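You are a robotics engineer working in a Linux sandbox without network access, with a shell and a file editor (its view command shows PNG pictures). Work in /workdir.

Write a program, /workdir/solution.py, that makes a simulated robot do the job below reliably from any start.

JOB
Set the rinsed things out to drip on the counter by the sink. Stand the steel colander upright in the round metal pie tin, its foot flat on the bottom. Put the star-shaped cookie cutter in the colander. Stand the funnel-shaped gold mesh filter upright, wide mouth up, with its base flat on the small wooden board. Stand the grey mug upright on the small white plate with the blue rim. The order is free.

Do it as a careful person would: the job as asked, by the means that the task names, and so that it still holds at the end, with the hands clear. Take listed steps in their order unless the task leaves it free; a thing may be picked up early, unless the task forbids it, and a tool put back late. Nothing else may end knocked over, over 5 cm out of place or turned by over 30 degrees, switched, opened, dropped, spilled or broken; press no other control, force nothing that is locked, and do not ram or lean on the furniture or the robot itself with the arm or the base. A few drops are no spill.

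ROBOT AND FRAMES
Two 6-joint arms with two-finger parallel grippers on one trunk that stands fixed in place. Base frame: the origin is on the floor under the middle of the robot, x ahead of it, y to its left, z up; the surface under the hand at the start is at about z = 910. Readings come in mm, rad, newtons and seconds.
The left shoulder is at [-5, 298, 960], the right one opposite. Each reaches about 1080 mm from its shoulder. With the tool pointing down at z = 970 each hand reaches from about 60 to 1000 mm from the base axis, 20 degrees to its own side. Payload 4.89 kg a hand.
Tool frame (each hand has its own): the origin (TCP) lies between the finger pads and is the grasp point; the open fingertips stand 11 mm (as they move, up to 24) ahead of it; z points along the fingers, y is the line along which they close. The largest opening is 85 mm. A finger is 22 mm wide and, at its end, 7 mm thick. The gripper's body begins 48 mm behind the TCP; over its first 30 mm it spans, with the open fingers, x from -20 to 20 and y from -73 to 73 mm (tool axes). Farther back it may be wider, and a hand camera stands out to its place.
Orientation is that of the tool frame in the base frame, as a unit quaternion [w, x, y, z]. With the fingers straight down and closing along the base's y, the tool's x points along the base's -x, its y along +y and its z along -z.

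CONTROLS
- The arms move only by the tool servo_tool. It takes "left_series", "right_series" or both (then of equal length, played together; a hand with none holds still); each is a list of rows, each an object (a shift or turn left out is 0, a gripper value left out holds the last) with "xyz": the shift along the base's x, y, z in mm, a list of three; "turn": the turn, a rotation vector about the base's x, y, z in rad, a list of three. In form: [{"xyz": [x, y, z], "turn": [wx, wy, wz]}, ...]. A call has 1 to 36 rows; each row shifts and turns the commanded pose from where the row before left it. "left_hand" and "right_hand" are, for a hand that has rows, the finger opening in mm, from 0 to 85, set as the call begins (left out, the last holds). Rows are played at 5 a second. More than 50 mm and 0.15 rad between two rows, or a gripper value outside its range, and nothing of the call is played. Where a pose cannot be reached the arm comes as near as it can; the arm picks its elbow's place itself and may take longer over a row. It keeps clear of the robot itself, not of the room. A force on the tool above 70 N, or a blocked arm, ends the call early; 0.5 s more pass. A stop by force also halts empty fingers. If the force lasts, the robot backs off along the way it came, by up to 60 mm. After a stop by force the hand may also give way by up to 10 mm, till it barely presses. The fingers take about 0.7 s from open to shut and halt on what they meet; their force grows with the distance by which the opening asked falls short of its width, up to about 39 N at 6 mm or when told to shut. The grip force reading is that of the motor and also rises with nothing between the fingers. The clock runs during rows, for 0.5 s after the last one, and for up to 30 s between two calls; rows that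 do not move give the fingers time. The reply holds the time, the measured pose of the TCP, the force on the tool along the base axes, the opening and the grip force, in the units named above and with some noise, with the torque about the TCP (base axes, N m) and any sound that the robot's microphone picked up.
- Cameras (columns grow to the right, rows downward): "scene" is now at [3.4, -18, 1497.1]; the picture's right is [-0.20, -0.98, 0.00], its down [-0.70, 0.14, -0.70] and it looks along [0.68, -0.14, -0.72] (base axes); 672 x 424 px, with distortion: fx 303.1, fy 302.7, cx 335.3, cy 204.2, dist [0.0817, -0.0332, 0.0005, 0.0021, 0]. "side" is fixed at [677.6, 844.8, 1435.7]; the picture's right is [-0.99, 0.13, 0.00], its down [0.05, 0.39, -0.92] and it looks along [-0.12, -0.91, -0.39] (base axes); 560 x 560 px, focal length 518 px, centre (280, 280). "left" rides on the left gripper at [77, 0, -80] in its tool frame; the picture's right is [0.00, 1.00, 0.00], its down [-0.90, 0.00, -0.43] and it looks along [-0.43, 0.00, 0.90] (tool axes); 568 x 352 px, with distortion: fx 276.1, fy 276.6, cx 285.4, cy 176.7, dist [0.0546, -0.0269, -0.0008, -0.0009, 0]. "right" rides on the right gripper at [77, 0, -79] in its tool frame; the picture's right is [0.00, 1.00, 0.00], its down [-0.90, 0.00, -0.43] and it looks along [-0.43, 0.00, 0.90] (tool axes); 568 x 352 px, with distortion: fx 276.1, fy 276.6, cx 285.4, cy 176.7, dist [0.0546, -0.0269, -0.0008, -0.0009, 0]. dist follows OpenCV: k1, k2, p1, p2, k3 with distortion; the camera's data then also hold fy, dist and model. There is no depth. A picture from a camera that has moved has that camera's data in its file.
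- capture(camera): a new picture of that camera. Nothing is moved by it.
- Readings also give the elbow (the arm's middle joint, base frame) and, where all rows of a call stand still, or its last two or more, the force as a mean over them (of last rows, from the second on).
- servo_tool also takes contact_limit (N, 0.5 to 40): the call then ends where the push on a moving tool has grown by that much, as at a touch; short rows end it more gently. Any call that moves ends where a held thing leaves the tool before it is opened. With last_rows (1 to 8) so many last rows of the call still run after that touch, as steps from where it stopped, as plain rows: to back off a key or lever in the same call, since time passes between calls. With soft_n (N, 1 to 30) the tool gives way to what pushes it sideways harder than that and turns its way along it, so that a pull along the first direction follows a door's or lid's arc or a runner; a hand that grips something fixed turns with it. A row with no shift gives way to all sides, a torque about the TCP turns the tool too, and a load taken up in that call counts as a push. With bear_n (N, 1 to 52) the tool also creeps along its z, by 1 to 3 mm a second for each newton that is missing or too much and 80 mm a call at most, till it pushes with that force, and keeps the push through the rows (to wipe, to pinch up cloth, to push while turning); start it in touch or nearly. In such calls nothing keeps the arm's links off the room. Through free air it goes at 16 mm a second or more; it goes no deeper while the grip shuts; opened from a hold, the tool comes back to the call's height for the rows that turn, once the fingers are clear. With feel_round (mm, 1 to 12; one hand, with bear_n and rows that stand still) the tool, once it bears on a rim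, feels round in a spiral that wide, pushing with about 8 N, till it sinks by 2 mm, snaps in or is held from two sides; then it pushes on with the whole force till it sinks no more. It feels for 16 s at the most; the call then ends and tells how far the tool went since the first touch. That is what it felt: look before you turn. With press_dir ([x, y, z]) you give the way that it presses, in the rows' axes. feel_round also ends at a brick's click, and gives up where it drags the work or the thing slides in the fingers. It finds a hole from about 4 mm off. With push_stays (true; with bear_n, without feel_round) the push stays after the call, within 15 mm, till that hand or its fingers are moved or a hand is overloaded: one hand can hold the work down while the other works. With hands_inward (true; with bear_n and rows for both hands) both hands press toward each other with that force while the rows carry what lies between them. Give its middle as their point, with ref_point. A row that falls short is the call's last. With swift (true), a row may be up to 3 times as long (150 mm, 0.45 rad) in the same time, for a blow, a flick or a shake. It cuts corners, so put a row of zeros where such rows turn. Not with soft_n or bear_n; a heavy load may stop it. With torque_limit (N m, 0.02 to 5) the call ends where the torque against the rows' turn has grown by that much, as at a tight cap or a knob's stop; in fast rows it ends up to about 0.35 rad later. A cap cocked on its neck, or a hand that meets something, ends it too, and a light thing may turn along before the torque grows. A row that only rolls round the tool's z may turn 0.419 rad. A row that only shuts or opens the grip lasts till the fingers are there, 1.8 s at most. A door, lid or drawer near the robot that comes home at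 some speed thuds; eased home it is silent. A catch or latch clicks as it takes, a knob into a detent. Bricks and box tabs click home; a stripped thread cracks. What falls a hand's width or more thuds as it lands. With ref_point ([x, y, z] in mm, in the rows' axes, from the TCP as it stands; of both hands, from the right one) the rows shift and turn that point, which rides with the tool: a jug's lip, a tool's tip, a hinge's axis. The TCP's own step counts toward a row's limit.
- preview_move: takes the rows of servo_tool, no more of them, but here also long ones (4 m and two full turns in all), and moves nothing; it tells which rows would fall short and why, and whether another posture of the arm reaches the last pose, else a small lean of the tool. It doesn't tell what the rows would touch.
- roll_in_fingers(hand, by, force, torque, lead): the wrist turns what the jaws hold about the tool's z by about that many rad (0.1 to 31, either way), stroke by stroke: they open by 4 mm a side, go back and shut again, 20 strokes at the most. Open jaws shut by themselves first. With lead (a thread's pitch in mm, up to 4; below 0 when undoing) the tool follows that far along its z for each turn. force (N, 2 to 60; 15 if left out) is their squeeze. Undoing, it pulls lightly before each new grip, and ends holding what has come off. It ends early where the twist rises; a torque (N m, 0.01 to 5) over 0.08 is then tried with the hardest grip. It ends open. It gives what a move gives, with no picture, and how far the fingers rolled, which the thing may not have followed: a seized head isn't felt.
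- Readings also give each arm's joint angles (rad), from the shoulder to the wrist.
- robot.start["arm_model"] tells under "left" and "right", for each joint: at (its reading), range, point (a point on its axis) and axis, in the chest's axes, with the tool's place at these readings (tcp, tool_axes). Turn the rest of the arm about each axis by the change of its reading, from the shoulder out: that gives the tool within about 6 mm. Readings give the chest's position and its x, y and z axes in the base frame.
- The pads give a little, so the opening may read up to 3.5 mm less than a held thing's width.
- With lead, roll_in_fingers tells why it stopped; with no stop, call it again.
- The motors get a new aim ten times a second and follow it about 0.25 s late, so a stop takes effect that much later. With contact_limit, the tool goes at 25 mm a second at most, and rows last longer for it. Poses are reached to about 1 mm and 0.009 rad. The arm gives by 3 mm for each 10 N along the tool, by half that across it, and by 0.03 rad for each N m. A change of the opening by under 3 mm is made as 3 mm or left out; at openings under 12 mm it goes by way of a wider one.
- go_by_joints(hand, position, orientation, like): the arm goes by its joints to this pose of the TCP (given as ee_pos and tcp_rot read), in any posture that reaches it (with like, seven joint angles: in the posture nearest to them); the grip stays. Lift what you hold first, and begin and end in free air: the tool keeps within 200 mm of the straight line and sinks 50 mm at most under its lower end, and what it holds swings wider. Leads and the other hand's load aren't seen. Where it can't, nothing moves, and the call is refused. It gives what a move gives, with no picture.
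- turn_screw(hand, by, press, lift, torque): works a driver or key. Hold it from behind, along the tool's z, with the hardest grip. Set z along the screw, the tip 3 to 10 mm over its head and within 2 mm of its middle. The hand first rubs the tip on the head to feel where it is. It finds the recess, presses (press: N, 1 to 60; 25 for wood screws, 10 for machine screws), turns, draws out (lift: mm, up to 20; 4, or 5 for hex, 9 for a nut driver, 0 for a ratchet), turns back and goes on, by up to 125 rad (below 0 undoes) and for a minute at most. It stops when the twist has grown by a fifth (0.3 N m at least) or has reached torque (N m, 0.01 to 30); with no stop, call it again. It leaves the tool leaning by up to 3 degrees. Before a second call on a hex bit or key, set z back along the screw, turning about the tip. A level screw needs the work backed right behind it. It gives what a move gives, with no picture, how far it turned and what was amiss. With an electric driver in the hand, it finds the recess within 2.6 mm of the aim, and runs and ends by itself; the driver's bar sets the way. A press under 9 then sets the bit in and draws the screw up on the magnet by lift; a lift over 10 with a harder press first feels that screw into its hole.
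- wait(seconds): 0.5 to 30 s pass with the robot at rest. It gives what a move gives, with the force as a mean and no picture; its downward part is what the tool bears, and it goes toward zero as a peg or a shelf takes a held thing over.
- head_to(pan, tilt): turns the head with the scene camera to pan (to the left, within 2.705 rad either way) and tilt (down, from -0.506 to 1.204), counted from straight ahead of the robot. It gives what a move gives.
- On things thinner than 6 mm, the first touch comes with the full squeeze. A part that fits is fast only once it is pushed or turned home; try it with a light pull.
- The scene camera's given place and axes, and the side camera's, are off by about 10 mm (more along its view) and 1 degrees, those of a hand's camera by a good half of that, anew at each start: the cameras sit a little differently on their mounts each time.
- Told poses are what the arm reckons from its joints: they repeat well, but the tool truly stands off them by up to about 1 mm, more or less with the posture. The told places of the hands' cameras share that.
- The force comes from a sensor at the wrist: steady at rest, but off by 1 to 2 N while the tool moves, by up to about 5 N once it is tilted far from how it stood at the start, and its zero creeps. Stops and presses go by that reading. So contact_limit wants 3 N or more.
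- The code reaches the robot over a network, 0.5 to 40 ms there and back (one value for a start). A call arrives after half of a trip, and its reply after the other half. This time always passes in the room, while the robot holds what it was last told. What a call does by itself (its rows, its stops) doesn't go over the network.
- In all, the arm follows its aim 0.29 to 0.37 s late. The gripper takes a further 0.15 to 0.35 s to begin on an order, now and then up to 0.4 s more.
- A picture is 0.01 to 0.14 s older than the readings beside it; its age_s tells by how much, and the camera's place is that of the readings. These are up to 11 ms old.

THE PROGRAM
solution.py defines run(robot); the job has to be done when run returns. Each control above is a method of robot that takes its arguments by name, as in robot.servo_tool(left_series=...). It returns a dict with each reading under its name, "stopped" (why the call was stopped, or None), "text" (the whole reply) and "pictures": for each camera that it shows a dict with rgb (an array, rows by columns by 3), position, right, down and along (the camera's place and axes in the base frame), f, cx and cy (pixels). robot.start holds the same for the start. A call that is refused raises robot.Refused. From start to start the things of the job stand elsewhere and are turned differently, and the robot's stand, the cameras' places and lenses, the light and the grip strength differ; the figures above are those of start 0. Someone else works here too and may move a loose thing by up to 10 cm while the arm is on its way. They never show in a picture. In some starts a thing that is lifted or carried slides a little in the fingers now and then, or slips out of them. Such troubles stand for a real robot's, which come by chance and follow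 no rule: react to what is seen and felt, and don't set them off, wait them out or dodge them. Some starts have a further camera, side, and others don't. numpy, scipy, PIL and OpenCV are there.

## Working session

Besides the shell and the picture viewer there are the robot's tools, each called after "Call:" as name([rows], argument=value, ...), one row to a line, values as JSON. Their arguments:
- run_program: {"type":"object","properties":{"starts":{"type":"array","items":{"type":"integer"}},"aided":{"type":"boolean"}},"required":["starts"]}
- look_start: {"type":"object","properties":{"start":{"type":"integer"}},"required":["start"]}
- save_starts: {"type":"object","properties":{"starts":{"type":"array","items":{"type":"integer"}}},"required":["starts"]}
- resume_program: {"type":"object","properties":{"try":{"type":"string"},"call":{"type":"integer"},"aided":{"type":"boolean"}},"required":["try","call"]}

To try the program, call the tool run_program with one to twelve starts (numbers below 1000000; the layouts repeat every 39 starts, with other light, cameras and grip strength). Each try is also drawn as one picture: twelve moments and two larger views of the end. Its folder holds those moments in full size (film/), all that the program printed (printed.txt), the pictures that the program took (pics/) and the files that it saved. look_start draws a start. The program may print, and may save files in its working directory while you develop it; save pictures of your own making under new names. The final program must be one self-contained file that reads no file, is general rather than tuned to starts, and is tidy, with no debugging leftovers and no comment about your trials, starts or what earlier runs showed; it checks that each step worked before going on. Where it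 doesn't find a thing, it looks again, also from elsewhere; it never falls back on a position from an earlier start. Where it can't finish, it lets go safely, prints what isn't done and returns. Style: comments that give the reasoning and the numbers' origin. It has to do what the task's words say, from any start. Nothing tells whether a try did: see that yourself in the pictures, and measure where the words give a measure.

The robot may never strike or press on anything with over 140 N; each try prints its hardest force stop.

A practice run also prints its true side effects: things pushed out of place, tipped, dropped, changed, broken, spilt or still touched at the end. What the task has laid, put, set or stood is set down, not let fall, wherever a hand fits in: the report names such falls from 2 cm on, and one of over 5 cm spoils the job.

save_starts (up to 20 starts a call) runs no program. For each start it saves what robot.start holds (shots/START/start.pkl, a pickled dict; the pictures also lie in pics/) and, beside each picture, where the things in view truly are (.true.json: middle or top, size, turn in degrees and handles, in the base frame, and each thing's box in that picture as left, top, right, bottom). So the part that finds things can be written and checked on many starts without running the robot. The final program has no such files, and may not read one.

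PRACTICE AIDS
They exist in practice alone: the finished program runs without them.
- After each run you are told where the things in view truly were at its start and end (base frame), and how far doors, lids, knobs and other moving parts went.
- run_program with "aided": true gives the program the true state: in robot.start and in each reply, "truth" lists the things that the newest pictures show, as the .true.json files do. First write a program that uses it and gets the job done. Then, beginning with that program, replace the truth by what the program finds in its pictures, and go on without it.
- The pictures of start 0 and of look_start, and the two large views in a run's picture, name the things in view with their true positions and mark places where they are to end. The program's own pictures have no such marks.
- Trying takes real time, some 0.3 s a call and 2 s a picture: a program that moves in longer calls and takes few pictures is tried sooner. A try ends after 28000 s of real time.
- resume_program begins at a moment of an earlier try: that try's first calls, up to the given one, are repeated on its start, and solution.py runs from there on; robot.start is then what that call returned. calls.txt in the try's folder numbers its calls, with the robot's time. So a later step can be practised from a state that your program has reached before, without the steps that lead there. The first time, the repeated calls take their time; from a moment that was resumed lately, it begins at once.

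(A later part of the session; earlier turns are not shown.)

View /workdir/runs/026_start100/film.png

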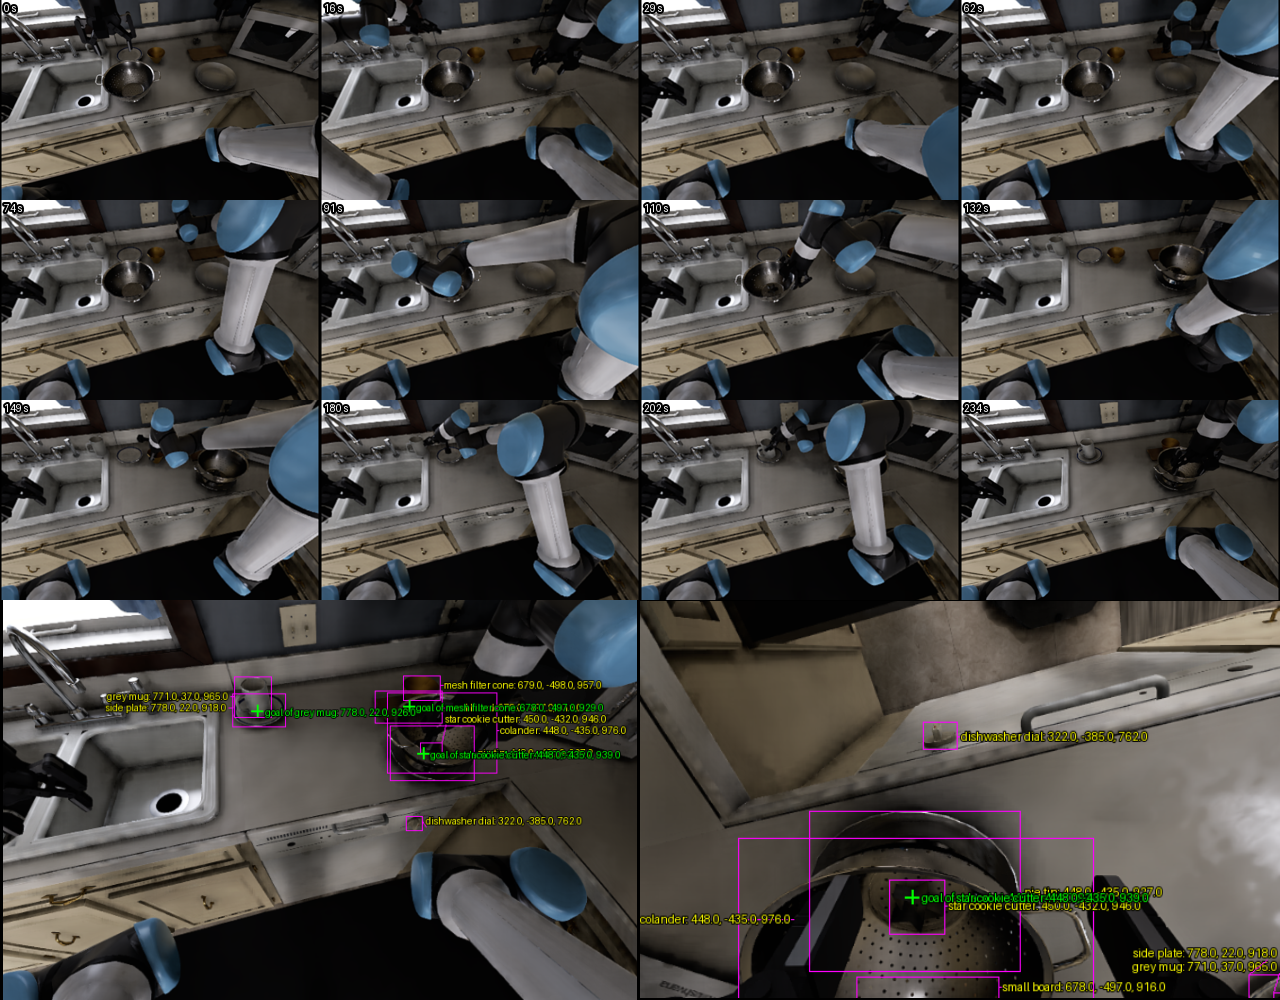

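Call:
run_program(starts=[105,106,107,108,109,110,111,112,113,114,115,116], aided=false)

```text
start 105: the program ran to its end; ended at 258 s after 152 calls; force stops 0; side effects: none; picture: runs/027_start105/film.png
truly, at the start (base frame, mm): mesh filter cone middle [889.0, -364.0, 945.0], turned -76.0 degrees; small board middle [750.0, -420.0, 916.0], turned 0.0 degrees; colander middle [558.0, -76.0, 972.0], turned 105.0 degrees; pie tin middle [444.0, -588.0, 927.0], turned 87.0 degrees; star cookie cutter middle [788.0, -590.0, 920.0], turned 81.0 degrees; grey mug middle [894.0, 171.0, 969.0], turned 110.0 degrees; side plate middle [868.0, -73.0, 918.0], turned -7.0 degrees
truly, at the end (base frame, mm): mesh filter cone middle [751.0, -421.0, 957.0], turned -65.0 degrees; small board middle [750.0, -420.0, 916.0], turned 0.0 degrees; colander middle [445.0, -588.0, 976.0], turned 106.0 degrees; pie tin middle [444.0, -588.0, 927.0], turned 88.0 degrees; star cookie cutter middle [464.0, -562.0, 946.0], turned 85.0 degrees; grey mug middle [863.0, -54.0, 965.0], turned 109.0 degrees; side plate middle [868.0, -73.0, 918.0], turned -7.0 degrees; dishwasher dial middle [372.0, -435.0, 762.0], turned to -0.0 degrees (shut 0.0, open 210.0)
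truly, parts that move: dishwasher dial turns from 0 (shut) to 210 (open) degrees: -0 at the start, -0 to -0 on the way, -0 at the end; faucet spout turns from 0 (shut) to 95 (open) degrees: 0 at the start, 0 to 0 on the way, 0 at the end; cold tap turns from 0 (shut) to 80 (open) degrees: 0 at the start, 0 to 0 on the way, 0 at the end; sink light switch turns from -18 (shut) to 18 (open) degrees: -18 at the start, -18 to -18 on the way, -18 at the end; disposal switch turns from -18 (shut) to 18 (open) degrees: -18 at the start, -18 to -18 on the way, -18 at the end; dishwasher start button slides from 0 (shut) to 2 (open) mm: -0 at the start, -0 to -0 on the way, -0 at the end; microwave door turns from 0 (shut) to 100 (open) degrees: 0 at the start, 0 to 0 on the way, 0 at the end; microwave turntable turns from 0 (shut) to 90 (open) degrees: 0 at the start, 0 to 0 on the way, 0 at the end

start 106: the program ran to its end; ended at 197 s after 119 calls; force stops 0; side effects: none; picture: runs/027_start106/film.png
truly, at the start (base frame, mm): mesh filter cone middle [850.0, -620.0, 945.0], turned -90.0 degrees; small board middle [885.0, -830.0, 916.0], turned 23.0 degrees; colander middle [617.0, -520.0, 972.0], turned -8.0 degrees; pie tin middle [624.0, -789.0, 927.0], turned 7.0 degrees; star cookie cutter middle [692.0, -996.0, 920.0], turned 170.0 degrees; grey mug middle [990.0, -159.0, 969.0], turned 106.0 degrees; side plate middle [967.0, -396.0, 918.0], turned -33.0 degrees
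truly, at the end (base frame, mm): mesh filter cone middle [885.0, -834.0, 957.0], turned -90.0 degrees; small board middle [885.0, -830.0, 916.0], turned 23.0 degrees; colander middle [625.0, -791.0, 976.0], turned -4.0 degrees; pie tin middle [624.0, -789.0, 927.0], turned 7.0 degrees; star cookie cutter middle [621.0, -792.0, 946.0], turned 173.0 degrees; grey mug middle [962.0, -378.0, 965.0], turned 105.0 degrees; side plate middle [967.0, -396.0, 918.0], turned -33.0 degrees; dishwasher start button middle [481.0, -450.0, 775.0], slid to -0.0 (shut 0.0, open 2.0)
truly, parts that move: faucet spout turns from 0 (shut) to 95 (open) degrees: 0 at the start, 0 to 0 on the way, 0 at the end; cold tap turns from 0 (shut) to 80 (open) degrees: 0 at the start, 0 to 0 on the way, 0 at the end; dishwasher start button slides from 0 (shut) to 2 (open) mm: -0 at the start, -0 to -0 on the way, -0 at the end; microwave door turns from 0 (shut) to 100 (open) degrees: 0 at the start, 0 to 0 on the way, 0 at the end; dishwasher dial turns from 0 (shut) to 210 (open) degrees: -0 at the start, -0 to -0 on the way, -0 at the end; microwave turntable turns from 0 (shut) to 90 (open) degrees: 0 at the start, 0 to 0 on the way, 0 at the end; microwave timer dial turns from 0 (shut) to 300 (open) degrees: 0 at the start, 0 to 0 on the way, 0 at the end; microwave power dial turns from 0 (shut) to 180 (open) degrees: 180 at the start, 180 to 180 on the way, 180 at the end

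start 107: the program ran to its end; ended at 226 s after 132 calls; force stops 0; side effects: none; picture: runs/027_start107/film.png
truly, at the start (base frame, mm): mesh filter cone middle [828.0, -273.0, 945.0], turned 19.0 degrees; small board middle [833.0, -614.0, 916.0], turned 43.0 degrees; colander middle [594.0, -79.0, 972.0], turned -86.0 degrees; pie tin middle [564.0, -448.0, 927.0], turned 99.0 degrees; star cookie cutter middle [574.0, -634.0, 920.0], turned -8.0 degrees; grey mug middle [944.0, 122.0, 969.0], turned 110.0 degrees; side plate middle [839.0, -68.0, 918.0], turned 9.0 degrees
truly, at the end (base frame, mm): mesh filter cone middle [833.0, -615.0, 957.0], turned 17.0 degrees; small board middle [833.0, -614.0, 916.0], turned 43.0 degrees; colander middle [565.0, -450.0, 976.0], turned -83.0 degrees; pie tin middle [564.0, -448.0, 927.0], turned 99.0 degrees; star cookie cutter middle [569.0, -450.0, 946.0], turned -16.0 degrees; grey mug middle [826.0, -57.0, 965.0], turned 139.0 degrees; side plate middle [839.0, -68.0, 918.0], turned 9.0 degrees; dishwasher dial middle [422.0, -485.0, 762.0], turned to 0.0 degrees (shut 0.0, open 210.0); dishwasher start button middle [431.0, -100.0, 775.0], slid to -0.0 (shut 0.0, open 2.0)
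truly, parts that move: dishwasher dial turns from 0 (shut) to 210 (open) degrees: 0 at the start, 0 to 0 on the way, 0 at the end; dishwasher start button slides from 0 (shut) to 2 (open) mm: -0 at the start, -0 to -0 on the way, -0 at the end; faucet spout turns from 0 (shut) to 95 (open) degrees: 0 at the start, 0 to 0 on the way, 0 at the end; cold tap turns from 0 (shut) to 80 (open) degrees: 0 at the start, 0 to 0 on the way, 0 at the end; hot tap turns from 0 (shut) to 80 (open) degrees: 0 at the start, 0 to 0 on the way, 0 at the end; sink light switch turns from -18 (shut) to 18 (open) degrees: -18 at the start, -18 to -18 on the way, -18 at the end; disposal switch turns from -18 (shut) to 18 (open) degrees: -18 at the start, -18 to -18 on the way, -18 at the end; microwave door turns from 0 (shut) to 100 (open) degrees: 0 at the start, 0 to 0 on the way, 0 at the end
the cutter is not seen where it should be; looking again

start 108: the program ran to its end; ended at 224 s after 129 calls; force stops 0; side effects: none; picture: runs/027_start108/film.png
truly, at the start (base frame, mm): mesh filter cone middle [750.0, -170.0, 945.0], turned -90.0 degrees; small board middle [750.0, -370.0, 916.0], turned 0.0 degrees; colander middle [500.0, -63.0, 972.0], turned 76.0 degrees; pie tin middle [516.0, -463.0, 927.0], turned -52.0 degrees; star cookie cutter middle [863.0, -538.0, 920.0], turned -133.0 degrees; grey mug middle [897.0, 285.0, 969.0], turned 139.0 degrees; side plate middle [825.0, 1.0, 918.0], turned 82.0 degrees
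truly, at the end (base frame, mm): mesh filter cone middle [750.0, -371.0, 957.0], turned -89.0 degrees; small board middle [750.0, -370.0, 916.0], turned 0.0 degrees; colander middle [515.0, -466.0, 976.0], turned 82.0 degrees; pie tin middle [516.0, -463.0, 927.0], turned -52.0 degrees; star cookie cutter middle [520.0, -467.0, 946.0], turned -124.0 degrees; grey mug middle [813.0, 12.0, 965.0], turned 138.0 degrees; side plate middle [825.0, 1.0, 918.0], turned 82.0 degrees; dishwasher dial middle [372.0, -385.0, 762.0], turned to -0.0 degrees (shut 0.0, open 210.0)
truly, parts that move: dishwasher dial turns from 0 (shut) to 210 (open) degrees: -0 at the start, -0 to -0 on the way, -0 at the end; faucet spout turns from 0 (shut) to 95 (open) degrees: 0 at the start, 0 to 0 on the way, 0 at the end; cold tap turns from 0 (shut) to 80 (open) degrees: 0 at the start, 0 to 0 on the way, 0 at the end; hot tap turns from 0 (shut) to 80 (open) degrees: 0 at the start, 0 to 0 on the way, 0 at the end; sink light switch turns from -18 (shut) to 18 (open) degrees: -18 at the start, -18 to -18 on the way, -18 at the end; disposal switch turns from -18 (shut) to 18 (open) degrees: -18 at the start, -18 to -18 on the way, -18 at the end; dishwasher start button slides from 0 (shut) to 2 (open) mm: -0 at the start, -0 to -0 on the way, -0 at the end; microwave door turns from 0 (shut) to 100 (open) degrees: 0 at the start, 0 to 0 on the way, 0 at the end

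start 109: the program ran to its end; ended at 218 s after 127 calls; force stops 0; side effects: none; picture: runs/027_start109/film.png
truly, at the start (base frame, mm): mesh filter cone middle [786.0, -186.0, 945.0], turned 28.0 degrees; small board middle [824.0, -419.0, 916.0], turned 163.0 degrees; colander middle [493.0, -35.0, 972.0], turned 122.0 degrees; pie tin middle [452.0, -389.0, 927.0], turned -6.0 degrees; star cookie cutter middle [671.0, -440.0, 920.0], turned -43.0 degrees; grey mug middle [894.0, 216.0, 969.0], turned 110.0 degrees; side plate middle [846.0, 16.0, 918.0], turned -165.0 degrees
truly, at the end (base frame, mm): mesh filter cone middle [822.0, -418.0, 957.0], turned 29.0 degrees; small board middle [824.0, -419.0, 916.0], turned 163.0 degrees; colander middle [453.0, -388.0, 976.0], turned 123.0 degrees; pie tin middle [452.0, -389.0, 927.0], turned -6.0 degrees; star cookie cutter middle [452.0, -389.0, 946.0], turned -25.0 degrees; grey mug middle [842.0, 33.0, 965.0], turned 109.0 degrees; side plate middle [846.0, 16.0, 918.0], turned -165.0 degrees; dishwasher dial middle [372.0, -385.0, 762.0], turned to -0.0 degrees (shut 0.0, open 210.0)
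truly, parts that move: dishwasher dial turns from 0 (shut) to 210 (open) degrees: -0 at the start, -0 to -0 on the way, -0 at the end; faucet spout turns from 0 (shut) to 95 (open) degrees: 0 at the start, 0 to 0 on the way, 0 at the end; cold tap turns from 0 (shut) to 80 (open) degrees: 0 at the start, 0 to 0 on the way, 0 at the end; hot tap turns from 0 (shut) to 80 (open) degrees: 0 at the start, 0 to 0 on the way, 0 at the end; sink light switch turns from -18 (shut) to 18 (open) degrees: -18 at the start, -18 to -18 on the way, -18 at the end; disposal switch turns from -18 (shut) to 18 (open) degrees: -18 at the start, -18 to -18 on the way, -18 at the end; dishwasher start button slides from 0 (shut) to 2 (open) mm: -0 at the start, -0 to -0 on the way, -0 at the end; microwave door turns from 0 (shut) to 100 (open) degrees: 0 at the start, 0 to 0 on the way, 0 at the end

start 110: the program ran to its end; ended at 230 s after 136 calls; force stops 0; side effects: none; picture: runs/027_start110/film.png
truly, at the start (base frame, mm): mesh filter cone middle [661.0, -214.0, 945.0], turned 21.0 degrees; small board middle [669.0, -447.0, 916.0], turned 0.0 degrees; colander middle [399.0, 9.0, 972.0], turned 167.0 degrees; pie tin middle [427.0, -340.0, 927.0], turned 88.0 degrees; star cookie cutter middle [511.0, -547.0, 920.0], turned -101.0 degrees; grey mug middle [794.0, 222.0, 969.0], turned 110.0 degrees; side plate middle [745.0, -45.0, 918.0], turned 93.0 degrees; glass cabinet right door middle [574.0, -421.0, 1677.0], turned to 0.0 degrees (shut 0.0, open 105.0)
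truly, at the end (base frame, mm): mesh filter cone middle [670.0, -446.0, 957.0], turned 68.0 degrees; small board middle [669.0, -447.0, 916.0], turned 0.0 degrees; colander middle [427.0, -341.0, 976.0], turned 170.0 degrees; pie tin middle [427.0, -340.0, 927.0], turned 88.0 degrees; star cookie cutter middle [427.0, -343.0, 946.0], turned -98.0 degrees; grey mug middle [741.0, -28.0, 965.0], turned 109.0 degrees; side plate middle [745.0, -45.0, 918.0], turned 93.0 degrees; dishwasher dial middle [272.0, -385.0, 762.0], turned to 0.0 degrees (shut 0.0, open 210.0); microwave door middle [463.0, -754.0, 1051.0], turned to 0.0 degrees (shut 0.0, open 100.0)
truly, parts that move: glass cabinet right door turns from 0 (shut) to 105 (open) degrees: 0 at the start, 0 to 0 on the way, 0 at the end; dishwasher dial turns from 0 (shut) to 210 (open) degrees: 0 at the start, 0 to 0 on the way, 0 at the end; microwave door turns from 0 (shut) to 100 (open) degrees: 0 at the start, 0 to 0 on the way, 0 at the end; faucet spout turns from 0 (shut) to 95 (open) degrees: 0 at the start, 0 to 0 on the way, 0 at the end; cold tap turns from 0 (shut) to 80 (open) degrees: 0 at the start, 0 to 0 on the way, 0 at the end; sink light switch turns from -18 (shut) to 18 (open) degrees: -18 at the start, -18 to -18 on the way, -18 at the end; disposal switch turns from -18 (shut) to 18 (open) degrees: -18 at the start, -18 to -18 on the way, -18 at the end; dishwasher start button slides from 0 (shut) to 2 (open) mm: -0 at the start, -0 to -0 on the way, -0 at the end
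the cutter is not seen where it should be; looking again

start 111: the program ran to its end; ended at 233 s after 141 calls; force stops 0; side effects: none; picture: runs/027_start111/film.png
truly, at the start (base frame, mm): mesh filter cone middle [703.0, -271.0, 945.0], turned -73.0 degrees; small board middle [788.0, -474.0, 916.0], turned -69.0 degrees; colander middle [429.0, -75.0, 972.0], turned 73.0 degrees; pie tin middle [440.0, -397.0, 927.0], turned 1.0 degrees; star cookie cutter middle [556.0, -597.0, 920.0], turned -52.0 degrees; grey mug middle [852.0, 196.0, 969.0], turned -106.0 degrees; side plate middle [767.0, -8.0, 918.0], turned 163.0 degrees; microwave door middle [513.0, -804.0, 1051.0], turned to 0.0 degrees (shut 0.0, open 100.0); glass cabinet right door middle [624.0, -471.0, 1677.0], turned to 0.0 degrees (shut 0.0, open 105.0)
truly, at the end (base frame, mm): mesh filter cone middle [786.0, -474.0, 957.0], turned -135.0 degrees; small board middle [788.0, -474.0, 916.0], turned -69.0 degrees; colander middle [441.0, -397.0, 976.0], turned 77.0 degrees; pie tin middle [440.0, -397.0, 927.0], turned 1.0 degrees; star cookie cutter middle [433.0, -382.0, 946.0], turned -44.0 degrees; grey mug middle [763.0, -25.0, 965.0], turned -104.0 degrees; side plate middle [767.0, -8.0, 918.0], turned 163.0 degrees; dishwasher dial middle [322.0, -435.0, 762.0], turned to -0.0 degrees (shut 0.0, open 210.0)
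truly, parts that move: microwave door turns from 0 (shut) to 100 (open) degrees: 0 at the start, 0 to 0 on the way, 0 at the end; glass cabinet right door turns from 0 (shut) to 105 (open) degrees: 0 at the start, 0 to 0 on the way, 0 at the end; dishwasher dial turns from 0 (shut) to 210 (open) degrees: -0 at the start, -0 to -0 on the way, -0 at the end; faucet spout turns from 0 (shut) to 95 (open) degrees: 0 at the start, 0 to 0 on the way, 0 at the end; cold tap turns from 0 (shut) to 80 (open) degrees: 0 at the start, 0 to 0 on the way, 0 at the end; sink light switch turns from -18 (shut) to 18 (open) degrees: -18 at the start, -18 to -18 on the way, -18 at the end; disposal switch turns from -18 (shut) to 18 (open) degrees: -18 at the start, -18 to -18 on the way, -18 at the end; dishwasher start button slides from 0 (shut) to 2 (open) mm: -0 at the start, -0 to -0 on the way, -0 at the end

start 112: the program ran to its end; ended at 230 s after 131 calls; force stops 0; side effects: none; picture: runs/027_start112/film.png
truly, at the start (base frame, mm): mesh filter cone middle [692.0, -160.0, 945.0], turned 167.0 degrees; small board middle [709.0, -355.0, 916.0], turned -121.0 degrees; colander middle [417.0, -45.0, 972.0], turned -10.0 degrees; pie tin middle [351.0, -331.0, 927.0], turned 88.0 degrees; star cookie cutter middle [635.0, -541.0, 920.0], turned 98.0 degrees; grey mug middle [794.0, 235.0, 969.0], turned 110.0 degrees; side plate middle [680.0, 10.0, 918.0], turned -90.0 degrees; microwave door middle [463.0, -754.0, 1051.0], turned to 0.0 degrees (shut 0.0, open 100.0)
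truly, at the end (base frame, mm): mesh filter cone middle [707.0, -353.0, 957.0], turned 163.0 degrees; small board middle [709.0, -355.0, 916.0], turned -121.0 degrees; colander middle [352.0, -334.0, 976.0], turned -10.0 degrees; pie tin middle [351.0, -331.0, 927.0], turned 88.0 degrees; star cookie cutter middle [350.0, -331.0, 946.0], turned 99.0 degrees; grey mug middle [674.0, 28.0, 965.0], turned 110.0 degrees; side plate middle [680.0, 10.0, 918.0], turned -90.0 degrees; dishwasher dial middle [272.0, -385.0, 762.0], turned to -0.0 degrees (shut 0.0, open 210.0); microwave door middle [463.0, -754.0, 1051.0], turned to 0.0 degrees (shut 0.0, open 100.0)
truly, parts that move: microwave door turns from 0 (shut) to 100 (open) degrees: 0 at the start, 0 to 0 on the way, 0 at the end; dishwasher dial turns from 0 (shut) to 210 (open) degrees: -0 at the start, -0 to -0 on the way, -0 at the end; faucet spout turns from 0 (shut) to 95 (open) degrees: 0 at the start, 0 to 0 on the way, 0 at the end; cold tap turns from 0 (shut) to 80 (open) degrees: 0 at the start, 0 to 0 on the way, 0 at the end; sink light switch turns from -18 (shut) to 18 (open) degrees: -18 at the start, -18 to -18 on the way, -18 at the end; disposal switch turns from -18 (shut) to 18 (open) degrees: -18 at the start, -18 to -18 on the way, -18 at the end; dishwasher start button slides from 0 (shut) to 2 (open) mm: -0 at the start, -0 to -0 on the way, -0 at the end; sink window sash slides from 0 (shut) to 320 (open) mm: 0 at the start, 0 to 0 on the way, 0 at the end

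start 113: the program ran to its end; ended at 221 s after 124 calls; force stops 0; side effects: none; picture: runs/027_start113/film.png
truly, at the start (base frame, mm): mesh filter cone middle [696.0, -235.0, 945.0], turned 5.0 degrees; small board middle [751.0, -465.0, 916.0], turned 161.0 degrees; colander middle [454.0, -12.0, 972.0], turned -167.0 degrees; pie tin middle [411.0, -346.0, 927.0], turned 7.0 degrees; star cookie cutter middle [585.0, -400.0, 920.0], turned 125.0 degrees; grey mug middle [834.0, 232.0, 969.0], turned -106.0 degrees; side plate middle [824.0, -40.0, 918.0], turned -91.0 degrees
truly, at the end (base frame, mm): mesh filter cone middle [751.0, -465.0, 957.0], turned 6.0 degrees; small board middle [751.0, -465.0, 916.0], turned 161.0 degrees; colander middle [411.0, -347.0, 976.0], turned -169.0 degrees; pie tin middle [411.0, -346.0, 927.0], turned 7.0 degrees; star cookie cutter middle [410.0, -346.0, 946.0], turned 123.0 degrees; grey mug middle [819.0, -56.0, 965.0], turned -107.0 degrees; side plate middle [824.0, -40.0, 918.0], turned -91.0 degrees; dishwasher dial middle [322.0, -385.0, 762.0], turned to 0.0 degrees (shut 0.0, open 210.0)
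truly, parts that move: dishwasher dial turns from 0 (shut) to 210 (open) degrees: 0 at the start, 0 to 0 on the way, 0 at the end; faucet spout turns from 0 (shut) to 95 (open) degrees: 0 at the start, 0 to 0 on the way, 0 at the end; cold tap turns from 0 (shut) to 80 (open) degrees: 0 at the start, 0 to 0 on the way, 0 at the end; hot tap turns from 0 (shut) to 80 (open) degrees: 0 at the start, 0 to 0 on the way, 0 at the end; sink light switch turns from -18 (shut) to 18 (open) degrees: -18 at the start, -18 to -18 on the way, -18 at the end; disposal switch turns from -18 (shut) to 18 (open) degrees: -18 at the start, -18 to -18 on the way, -18 at the end; dishwasher start button slides from 0 (shut) to 2 (open) mm: -0 at the start, -0 to -0 on the way, -0 at the end; microwave door turns from 0 (shut) to 100 (open) degrees: 0 at the start, 0 to 0 on the way, 0 at the end

start 114: the program ran to its end; ended at 216 s after 128 calls; force stops 0; side effects: none; picture: runs/027_start114/film.png
truly, at the start (base frame, mm): mesh filter cone middle [678.0, -183.0, 945.0], turned 89.0 degrees; small board middle [724.0, -395.0, 916.0], turned 41.0 degrees; colander middle [394.0, -90.0, 972.0], turned -172.0 degrees; pie tin middle [440.0, -370.0, 927.0], turned -90.0 degrees; star cookie cutter middle [436.0, -535.0, 920.0], turned 135.0 degrees; grey mug middle [794.0, 257.0, 969.0], turned 110.0 degrees; side plate middle [714.0, 36.0, 918.0], turned -1.0 degrees; glass cabinet right door middle [574.0, -421.0, 1677.0], turned to 0.0 degrees (shut 0.0, open 105.0)
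truly, at the end (base frame, mm): mesh filter cone middle [724.0, -393.0, 957.0], turned 116.0 degrees; small board middle [724.0, -395.0, 916.0], turned 41.0 degrees; colander middle [439.0, -373.0, 976.0], turned -174.0 degrees; pie tin middle [440.0, -370.0, 927.0], turned -90.0 degrees; star cookie cutter middle [437.0, -370.0, 946.0], turned 131.0 degrees; grey mug middle [704.0, 50.0, 965.0], turned 125.0 degrees; side plate middle [714.0, 36.0, 918.0], turned -1.0 degrees; dishwasher dial middle [272.0, -385.0, 762.0], turned to -0.0 degrees (shut 0.0, open 210.0); microwave door middle [463.0, -754.0, 1051.0], turned to 0.0 degrees (shut 0.0, open 100.0)
truly, parts that move: glass cabinet right door turns from 0 (shut) to 105 (open) degrees: 0 at the start, 0 to 0 on the way, 0 at the end; dishwasher dial turns from 0 (shut) to 210 (open) degrees: -0 at the start, -0 to -0 on the way, -0 at the end; microwave door turns from 0 (shut) to 100 (open) degrees: 0 at the start, 0 to 0 on the way, 0 at the end; faucet spout turns from 0 (shut) to 95 (open) degrees: 0 at the start, 0 to 0 on the way, 0 at the end; cold tap turns from 0 (shut) to 80 (open) degrees: 0 at the start, 0 to 0 on the way, 0 at the end; sink light switch turns from -18 (shut) to 18 (open) degrees: -18 at the start, -18 to -18 on the way, -18 at the end; disposal switch turns from -18 (shut) to 18 (open) degrees: -18 at the start, -18 to -18 on the way, -18 at the end; dishwasher start button slides from 0 (shut) to 2 (open) mm: -0 at the start, -0 to -0 on the way, -0 at the end

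start 115: the program ran to its end; ended at 231 s after 143 calls; force stops 0; side effects: none; picture: runs/027_start115/film.png
truly, at the start (base frame, mm): mesh filter cone middle [762.0, -154.0, 945.0], turned -16.0 degrees; small board middle [848.0, -392.0, 916.0], turned -173.0 degrees; colander middle [481.0, -37.0, 972.0], turned 172.0 degrees; pie tin middle [573.0, -361.0, 927.0], turned -101.0 degrees; star cookie cutter middle [523.0, -546.0, 920.0], turned -159.0 degrees; grey mug middle [895.0, 243.0, 969.0], turned -50.0 degrees; side plate middle [765.0, 67.0, 918.0], turned 7.0 degrees
truly, at the end (base frame, mm): mesh filter cone middle [849.0, -389.0, 957.0], turned -10.0 degrees; small board middle [848.0, -392.0, 916.0], turned -173.0 degrees; colander middle [573.0, -361.0, 976.0], turned 170.0 degrees; pie tin middle [573.0, -361.0, 927.0], turned -101.0 degrees; star cookie cutter middle [573.0, -362.0, 946.0], turned -166.0 degrees; grey mug middle [777.0, 52.0, 965.0], turned -50.0 degrees; side plate middle [765.0, 67.0, 918.0], turned 7.0 degrees; dishwasher dial middle [372.0, -385.0, 762.0], turned to -0.0 degrees (shut 0.0, open 210.0)
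truly, parts that move: dishwasher dial turns from 0 (shut) to 210 (open) degrees: -0 at the start, -0 to -0 on the way, -0 at the end; faucet spout turns from 0 (shut) to 95 (open) degrees: 0 at the start, 0 to 0 on the way, 0 at the end; cold tap turns from 0 (shut) to 80 (open) degrees: 0 at the start, 0 to 0 on the way, 0 at the end; hot tap turns from 0 (shut) to 80 (open) degrees: 0 at the start, 0 to 0 on the way, 0 at the end; sink light switch turns from -18 (shut) to 18 (open) degrees: -18 at the start, -18 to -18 on the way, -18 at the end; disposal switch turns from -18 (shut) to 18 (open) degrees: -18 at the start, -18 to -18 on the way, -18 at the end; dishwasher start button slides from 0 (shut) to 2 (open) mm: -0 at the start, -0 to -0 on the way, -0 at the end; microwave door turns from 0 (shut) to 100 (open) degrees: 0 at the start, 0 to 0 on the way, 0 at the end
the cutter is not seen where it should be; looking again

start 116: the program ran to its end; ended at 209 s after 122 calls; force stops 0; side effects: none; picture: runs/027_start116/film.png
truly, at the start (base frame, mm): mesh filter cone middle [733.0, -180.0, 945.0], turned 159.0 degrees; small board middle [840.0, -441.0, 916.0], turned -166.0 degrees; colander middle [429.0, -25.0, 972.0], turned -99.0 degrees; pie tin middle [521.0, -330.0, 927.0], turned 1.0 degrees; star cookie cutter middle [397.0, -507.0, 920.0], turned 107.0 degrees; grey mug middle [840.0, 294.0, 969.0], turned -2.0 degrees; side plate middle [719.0, 71.0, 918.0], turned 95.0 degrees
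truly, at the end (base frame, mm): mesh filter cone middle [839.0, -438.0, 957.0], turned 156.0 degrees; small board middle [840.0, -441.0, 916.0], turned -166.0 degrees; colander middle [521.0, -332.0, 976.0], turned -97.0 degrees; pie tin middle [521.0, -330.0, 927.0], turned 1.0 degrees; star cookie cutter middle [520.0, -329.0, 946.0], turned 111.0 degrees; grey mug middle [738.0, 71.0, 965.0], turned -1.0 degrees; side plate middle [719.0, 71.0, 918.0], turned 95.0 degrees; dishwasher dial middle [322.0, -385.0, 762.0], turned to -0.0 degrees (shut 0.0, open 210.0)
truly, parts that move: dishwasher dial turns from 0 (shut) to 210 (open) degrees: -0 at the start, -0 to -0 on the way, -0 at the end; faucet spout turns from 0 (shut) to 95 (open) degrees: 0 at the start, 0 to 0 on the way, 0 at the end; cold tap turns from 0 (shut) to 80 (open) degrees: 0 at the start, 0 to 0 on the way, 0 at the end; hot tap turns from 0 (shut) to 80 (open) degrees: 0 at the start, 0 to 0 on the way, 0 at the end; sink light switch turns from -18 (shut) to 18 (open) degrees: -18 at the start, -18 to -18 on the way, -18 at the end; disposal switch turns from -18 (shut) to 18 (open) degrees: -18 at the start, -18 to -18 on the way, -18 at the end; dishwasher start button slides from 0 (shut) to 2 (open) mm: -0 at the start, -0 to -0 on the way, -0 at the end; microwave door turns from 0 (shut) to 100 (open) degrees: 0 at the start, 0 to 0 on the way, 0 at the end
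```

```bash
cd /workdir; ls -d runs/*_start3 runs/*_start42 runs/*_start81 shots/3 shots/42 2>&1; for d in runs/*_start3 runs/*_start42 runs/*_start81; do [ -d $d ] && { echo $d; ls $d; head -c 400 $d/printed.txt; }; done
```

```text
ls: cannot access 'runs/*_start3': No such file or directory
ls: cannot access 'runs/*_start42': No such file or directory
ls: cannot access 'runs/*_start81': No such file or directory
ls: cannot access 'shots/3': No such file or directory
ls: cannot access 'shots/42': No such file or directory
```

Call:
run_program(starts=[3], aided=false)

```text
start 3: the simulator could not run this start; take another
```

```bash
cd /workdir; cmp solution.py dev/sol_v6.py && echo same; ls runs/027_start107 runs/027_start107/pics | head -20; grep -il "left the tool\|thud" runs/02[67]_*/calls.txt; sed -n 17,40p runs/027_start107/calls.txt | cut -c1-170
```

```text
same
runs/027_start107:
calls.txt
film
film.png
pics
printed.txt
solution.py

runs/027_start107/pics:
000_left.json
000_left.png
000_right.json
000_right.png
000_scene.json
000_scene.png
000_side.json
000_side.png
001_left.json
001_left.png
002_right.json
17 33.1 s servo_tool
18 33.1 s capture
19 47.8 s servo_tool
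20 52.6 s servo_tool
21 54.5 s servo_tool
22 54.5 s capture
23 57.4 s servo_tool
24 57.4 s capture
25 62.6 s servo_tool
26 62.7 s capture
27 65.5 s servo_tool
28 65.6 s capture
29 68.1 s servo_tool
30 68.1 s capture
31 70.0 s servo_tool
32 70.0 s capture
33 71.7 s servo_tool
34 71.7 s capture
35 73.8 s servo_tool
36 73.8 s capture
37 75.9 s servo_tool
38 75.9 s capture
39 78.3 s servo_tool
40 78.3 s capture
```

```bash
cd /workdir; python - <<'E'
import cv2,glob,numpy as np
rows=[]
for d in ['026_start95','026_start100','027_start107','027_start110','027_start115']:
    P=sorted(p for p in glob.glob(f'runs/{d}/pics/*.png') if not p.split('/')[-1].startswith('000'))
    row=[]
    for p in P[8:12]:
        im=cv2.imread(p).astype(float); im=np.clip((im/np.percentile(im,98))**0.7*235,0,255).astype(np.uint8)
        im=cv2.resize(im,(398,246),interpolation=cv2.INTER_AREA); cv2.putText(im,d[9:]+' '+p.split('/')[-1][:-4],(4,16),0,.55,(0,255,255),2); row.append(im)
    rows.append(np.hstack(row))
cv2.imwrite('dev/m1.png',np.vstack(rows))
E
```

```text
(no output)
```

View /workdir/dev/m1.png

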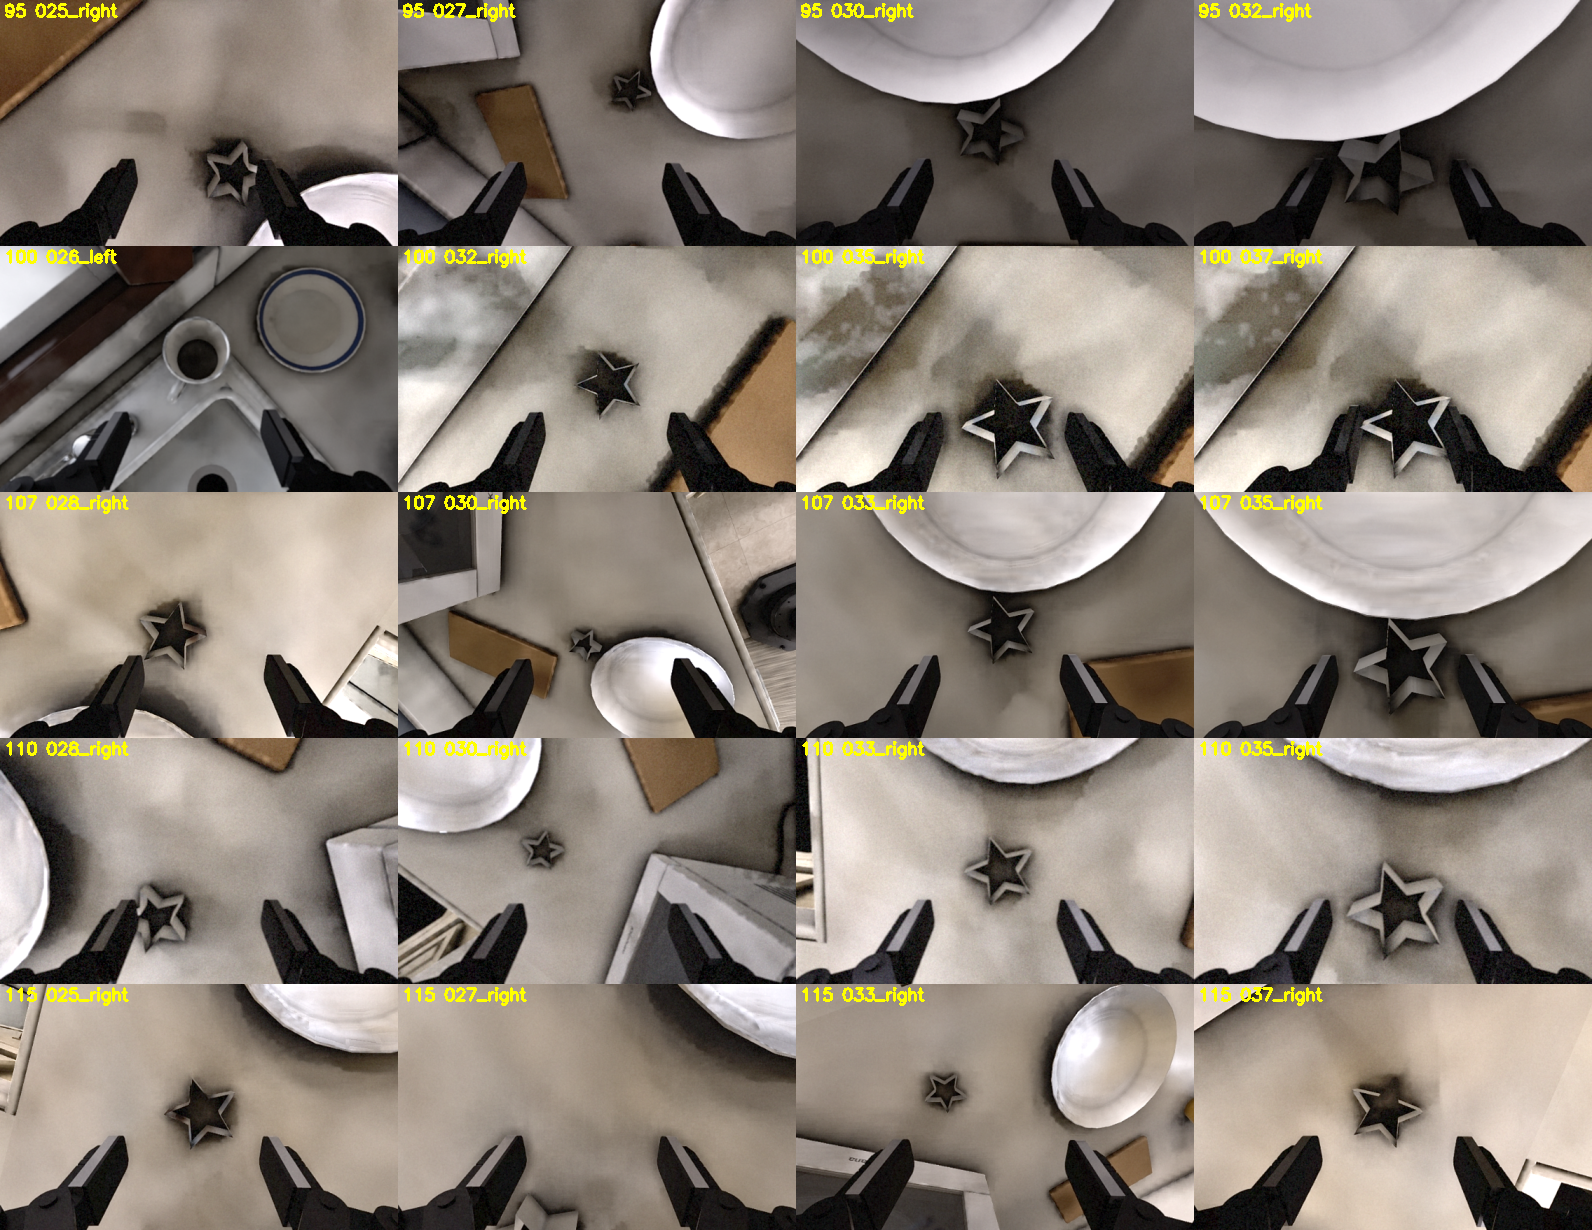

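```bash
cd /workdir; python - <<'E'
import cv2,glob,numpy as np
rows=[]
for d,a in [('026_start100',15),('026_start100',19),('026_start100',23),('027_start105',14),('027_start105',18),('027_start105',22)]:
    P=sorted(p for p in glob.glob(f'runs/{d}/pics/*.png') if not p.split('/')[-1].startswith('000'))
    row=[]
    for p in P[a:a+4]:
        im=cv2.imread(p).astype(float); im=np.clip((im/np.percentile(im,98))**0.7*235,0,255).astype(np.uint8)
        im=cv2.resize(im,(360,223),interpolation=cv2.INTER_AREA); cv2.putText(im,d[9:]+' '+p.split('/')[-1][:-4],(4,16),0,.55,(0,255,255),2); row.append(im)
    rows.append(np.hstack(row))
cv2.imwrite('dev/m1.png',np.vstack(rows))
E
cmp solution.py runs/027_start116/solution.py && echo "solution.py is the file that was run"
```

```text
solution.py is the file that was run
```

View /workdir/dev/m1.png

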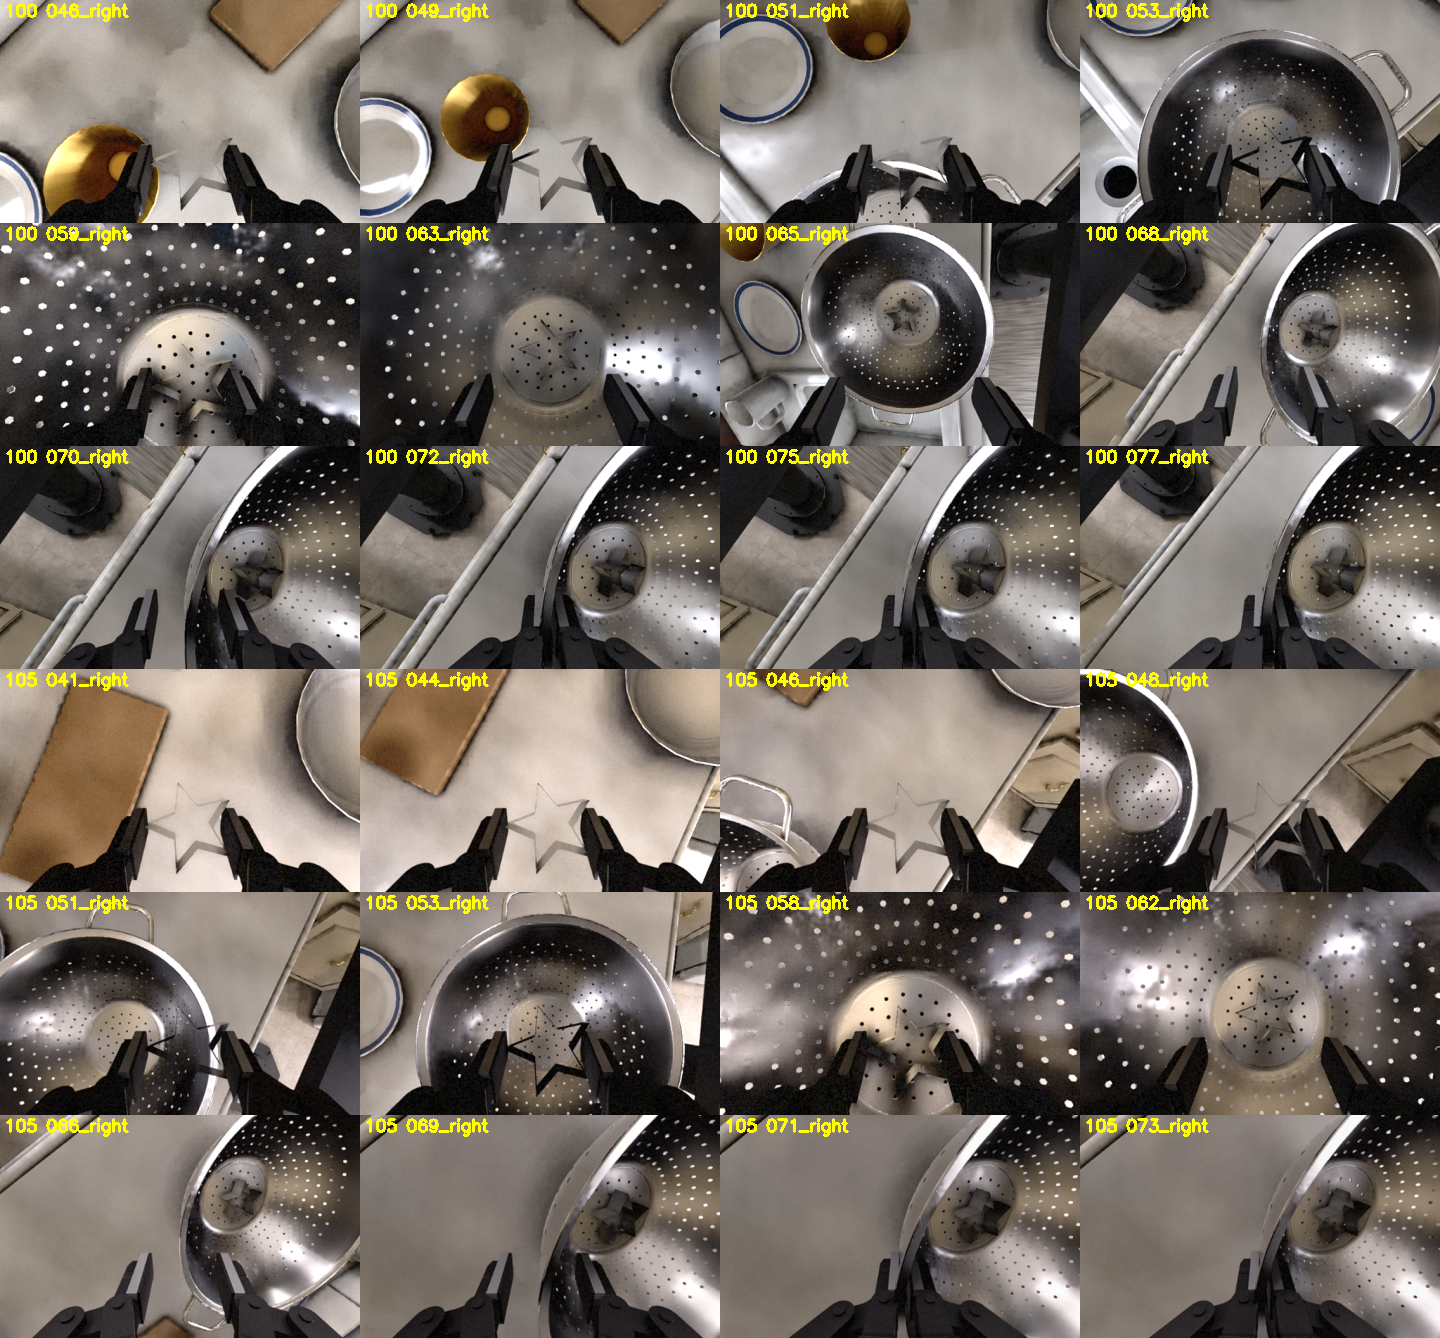

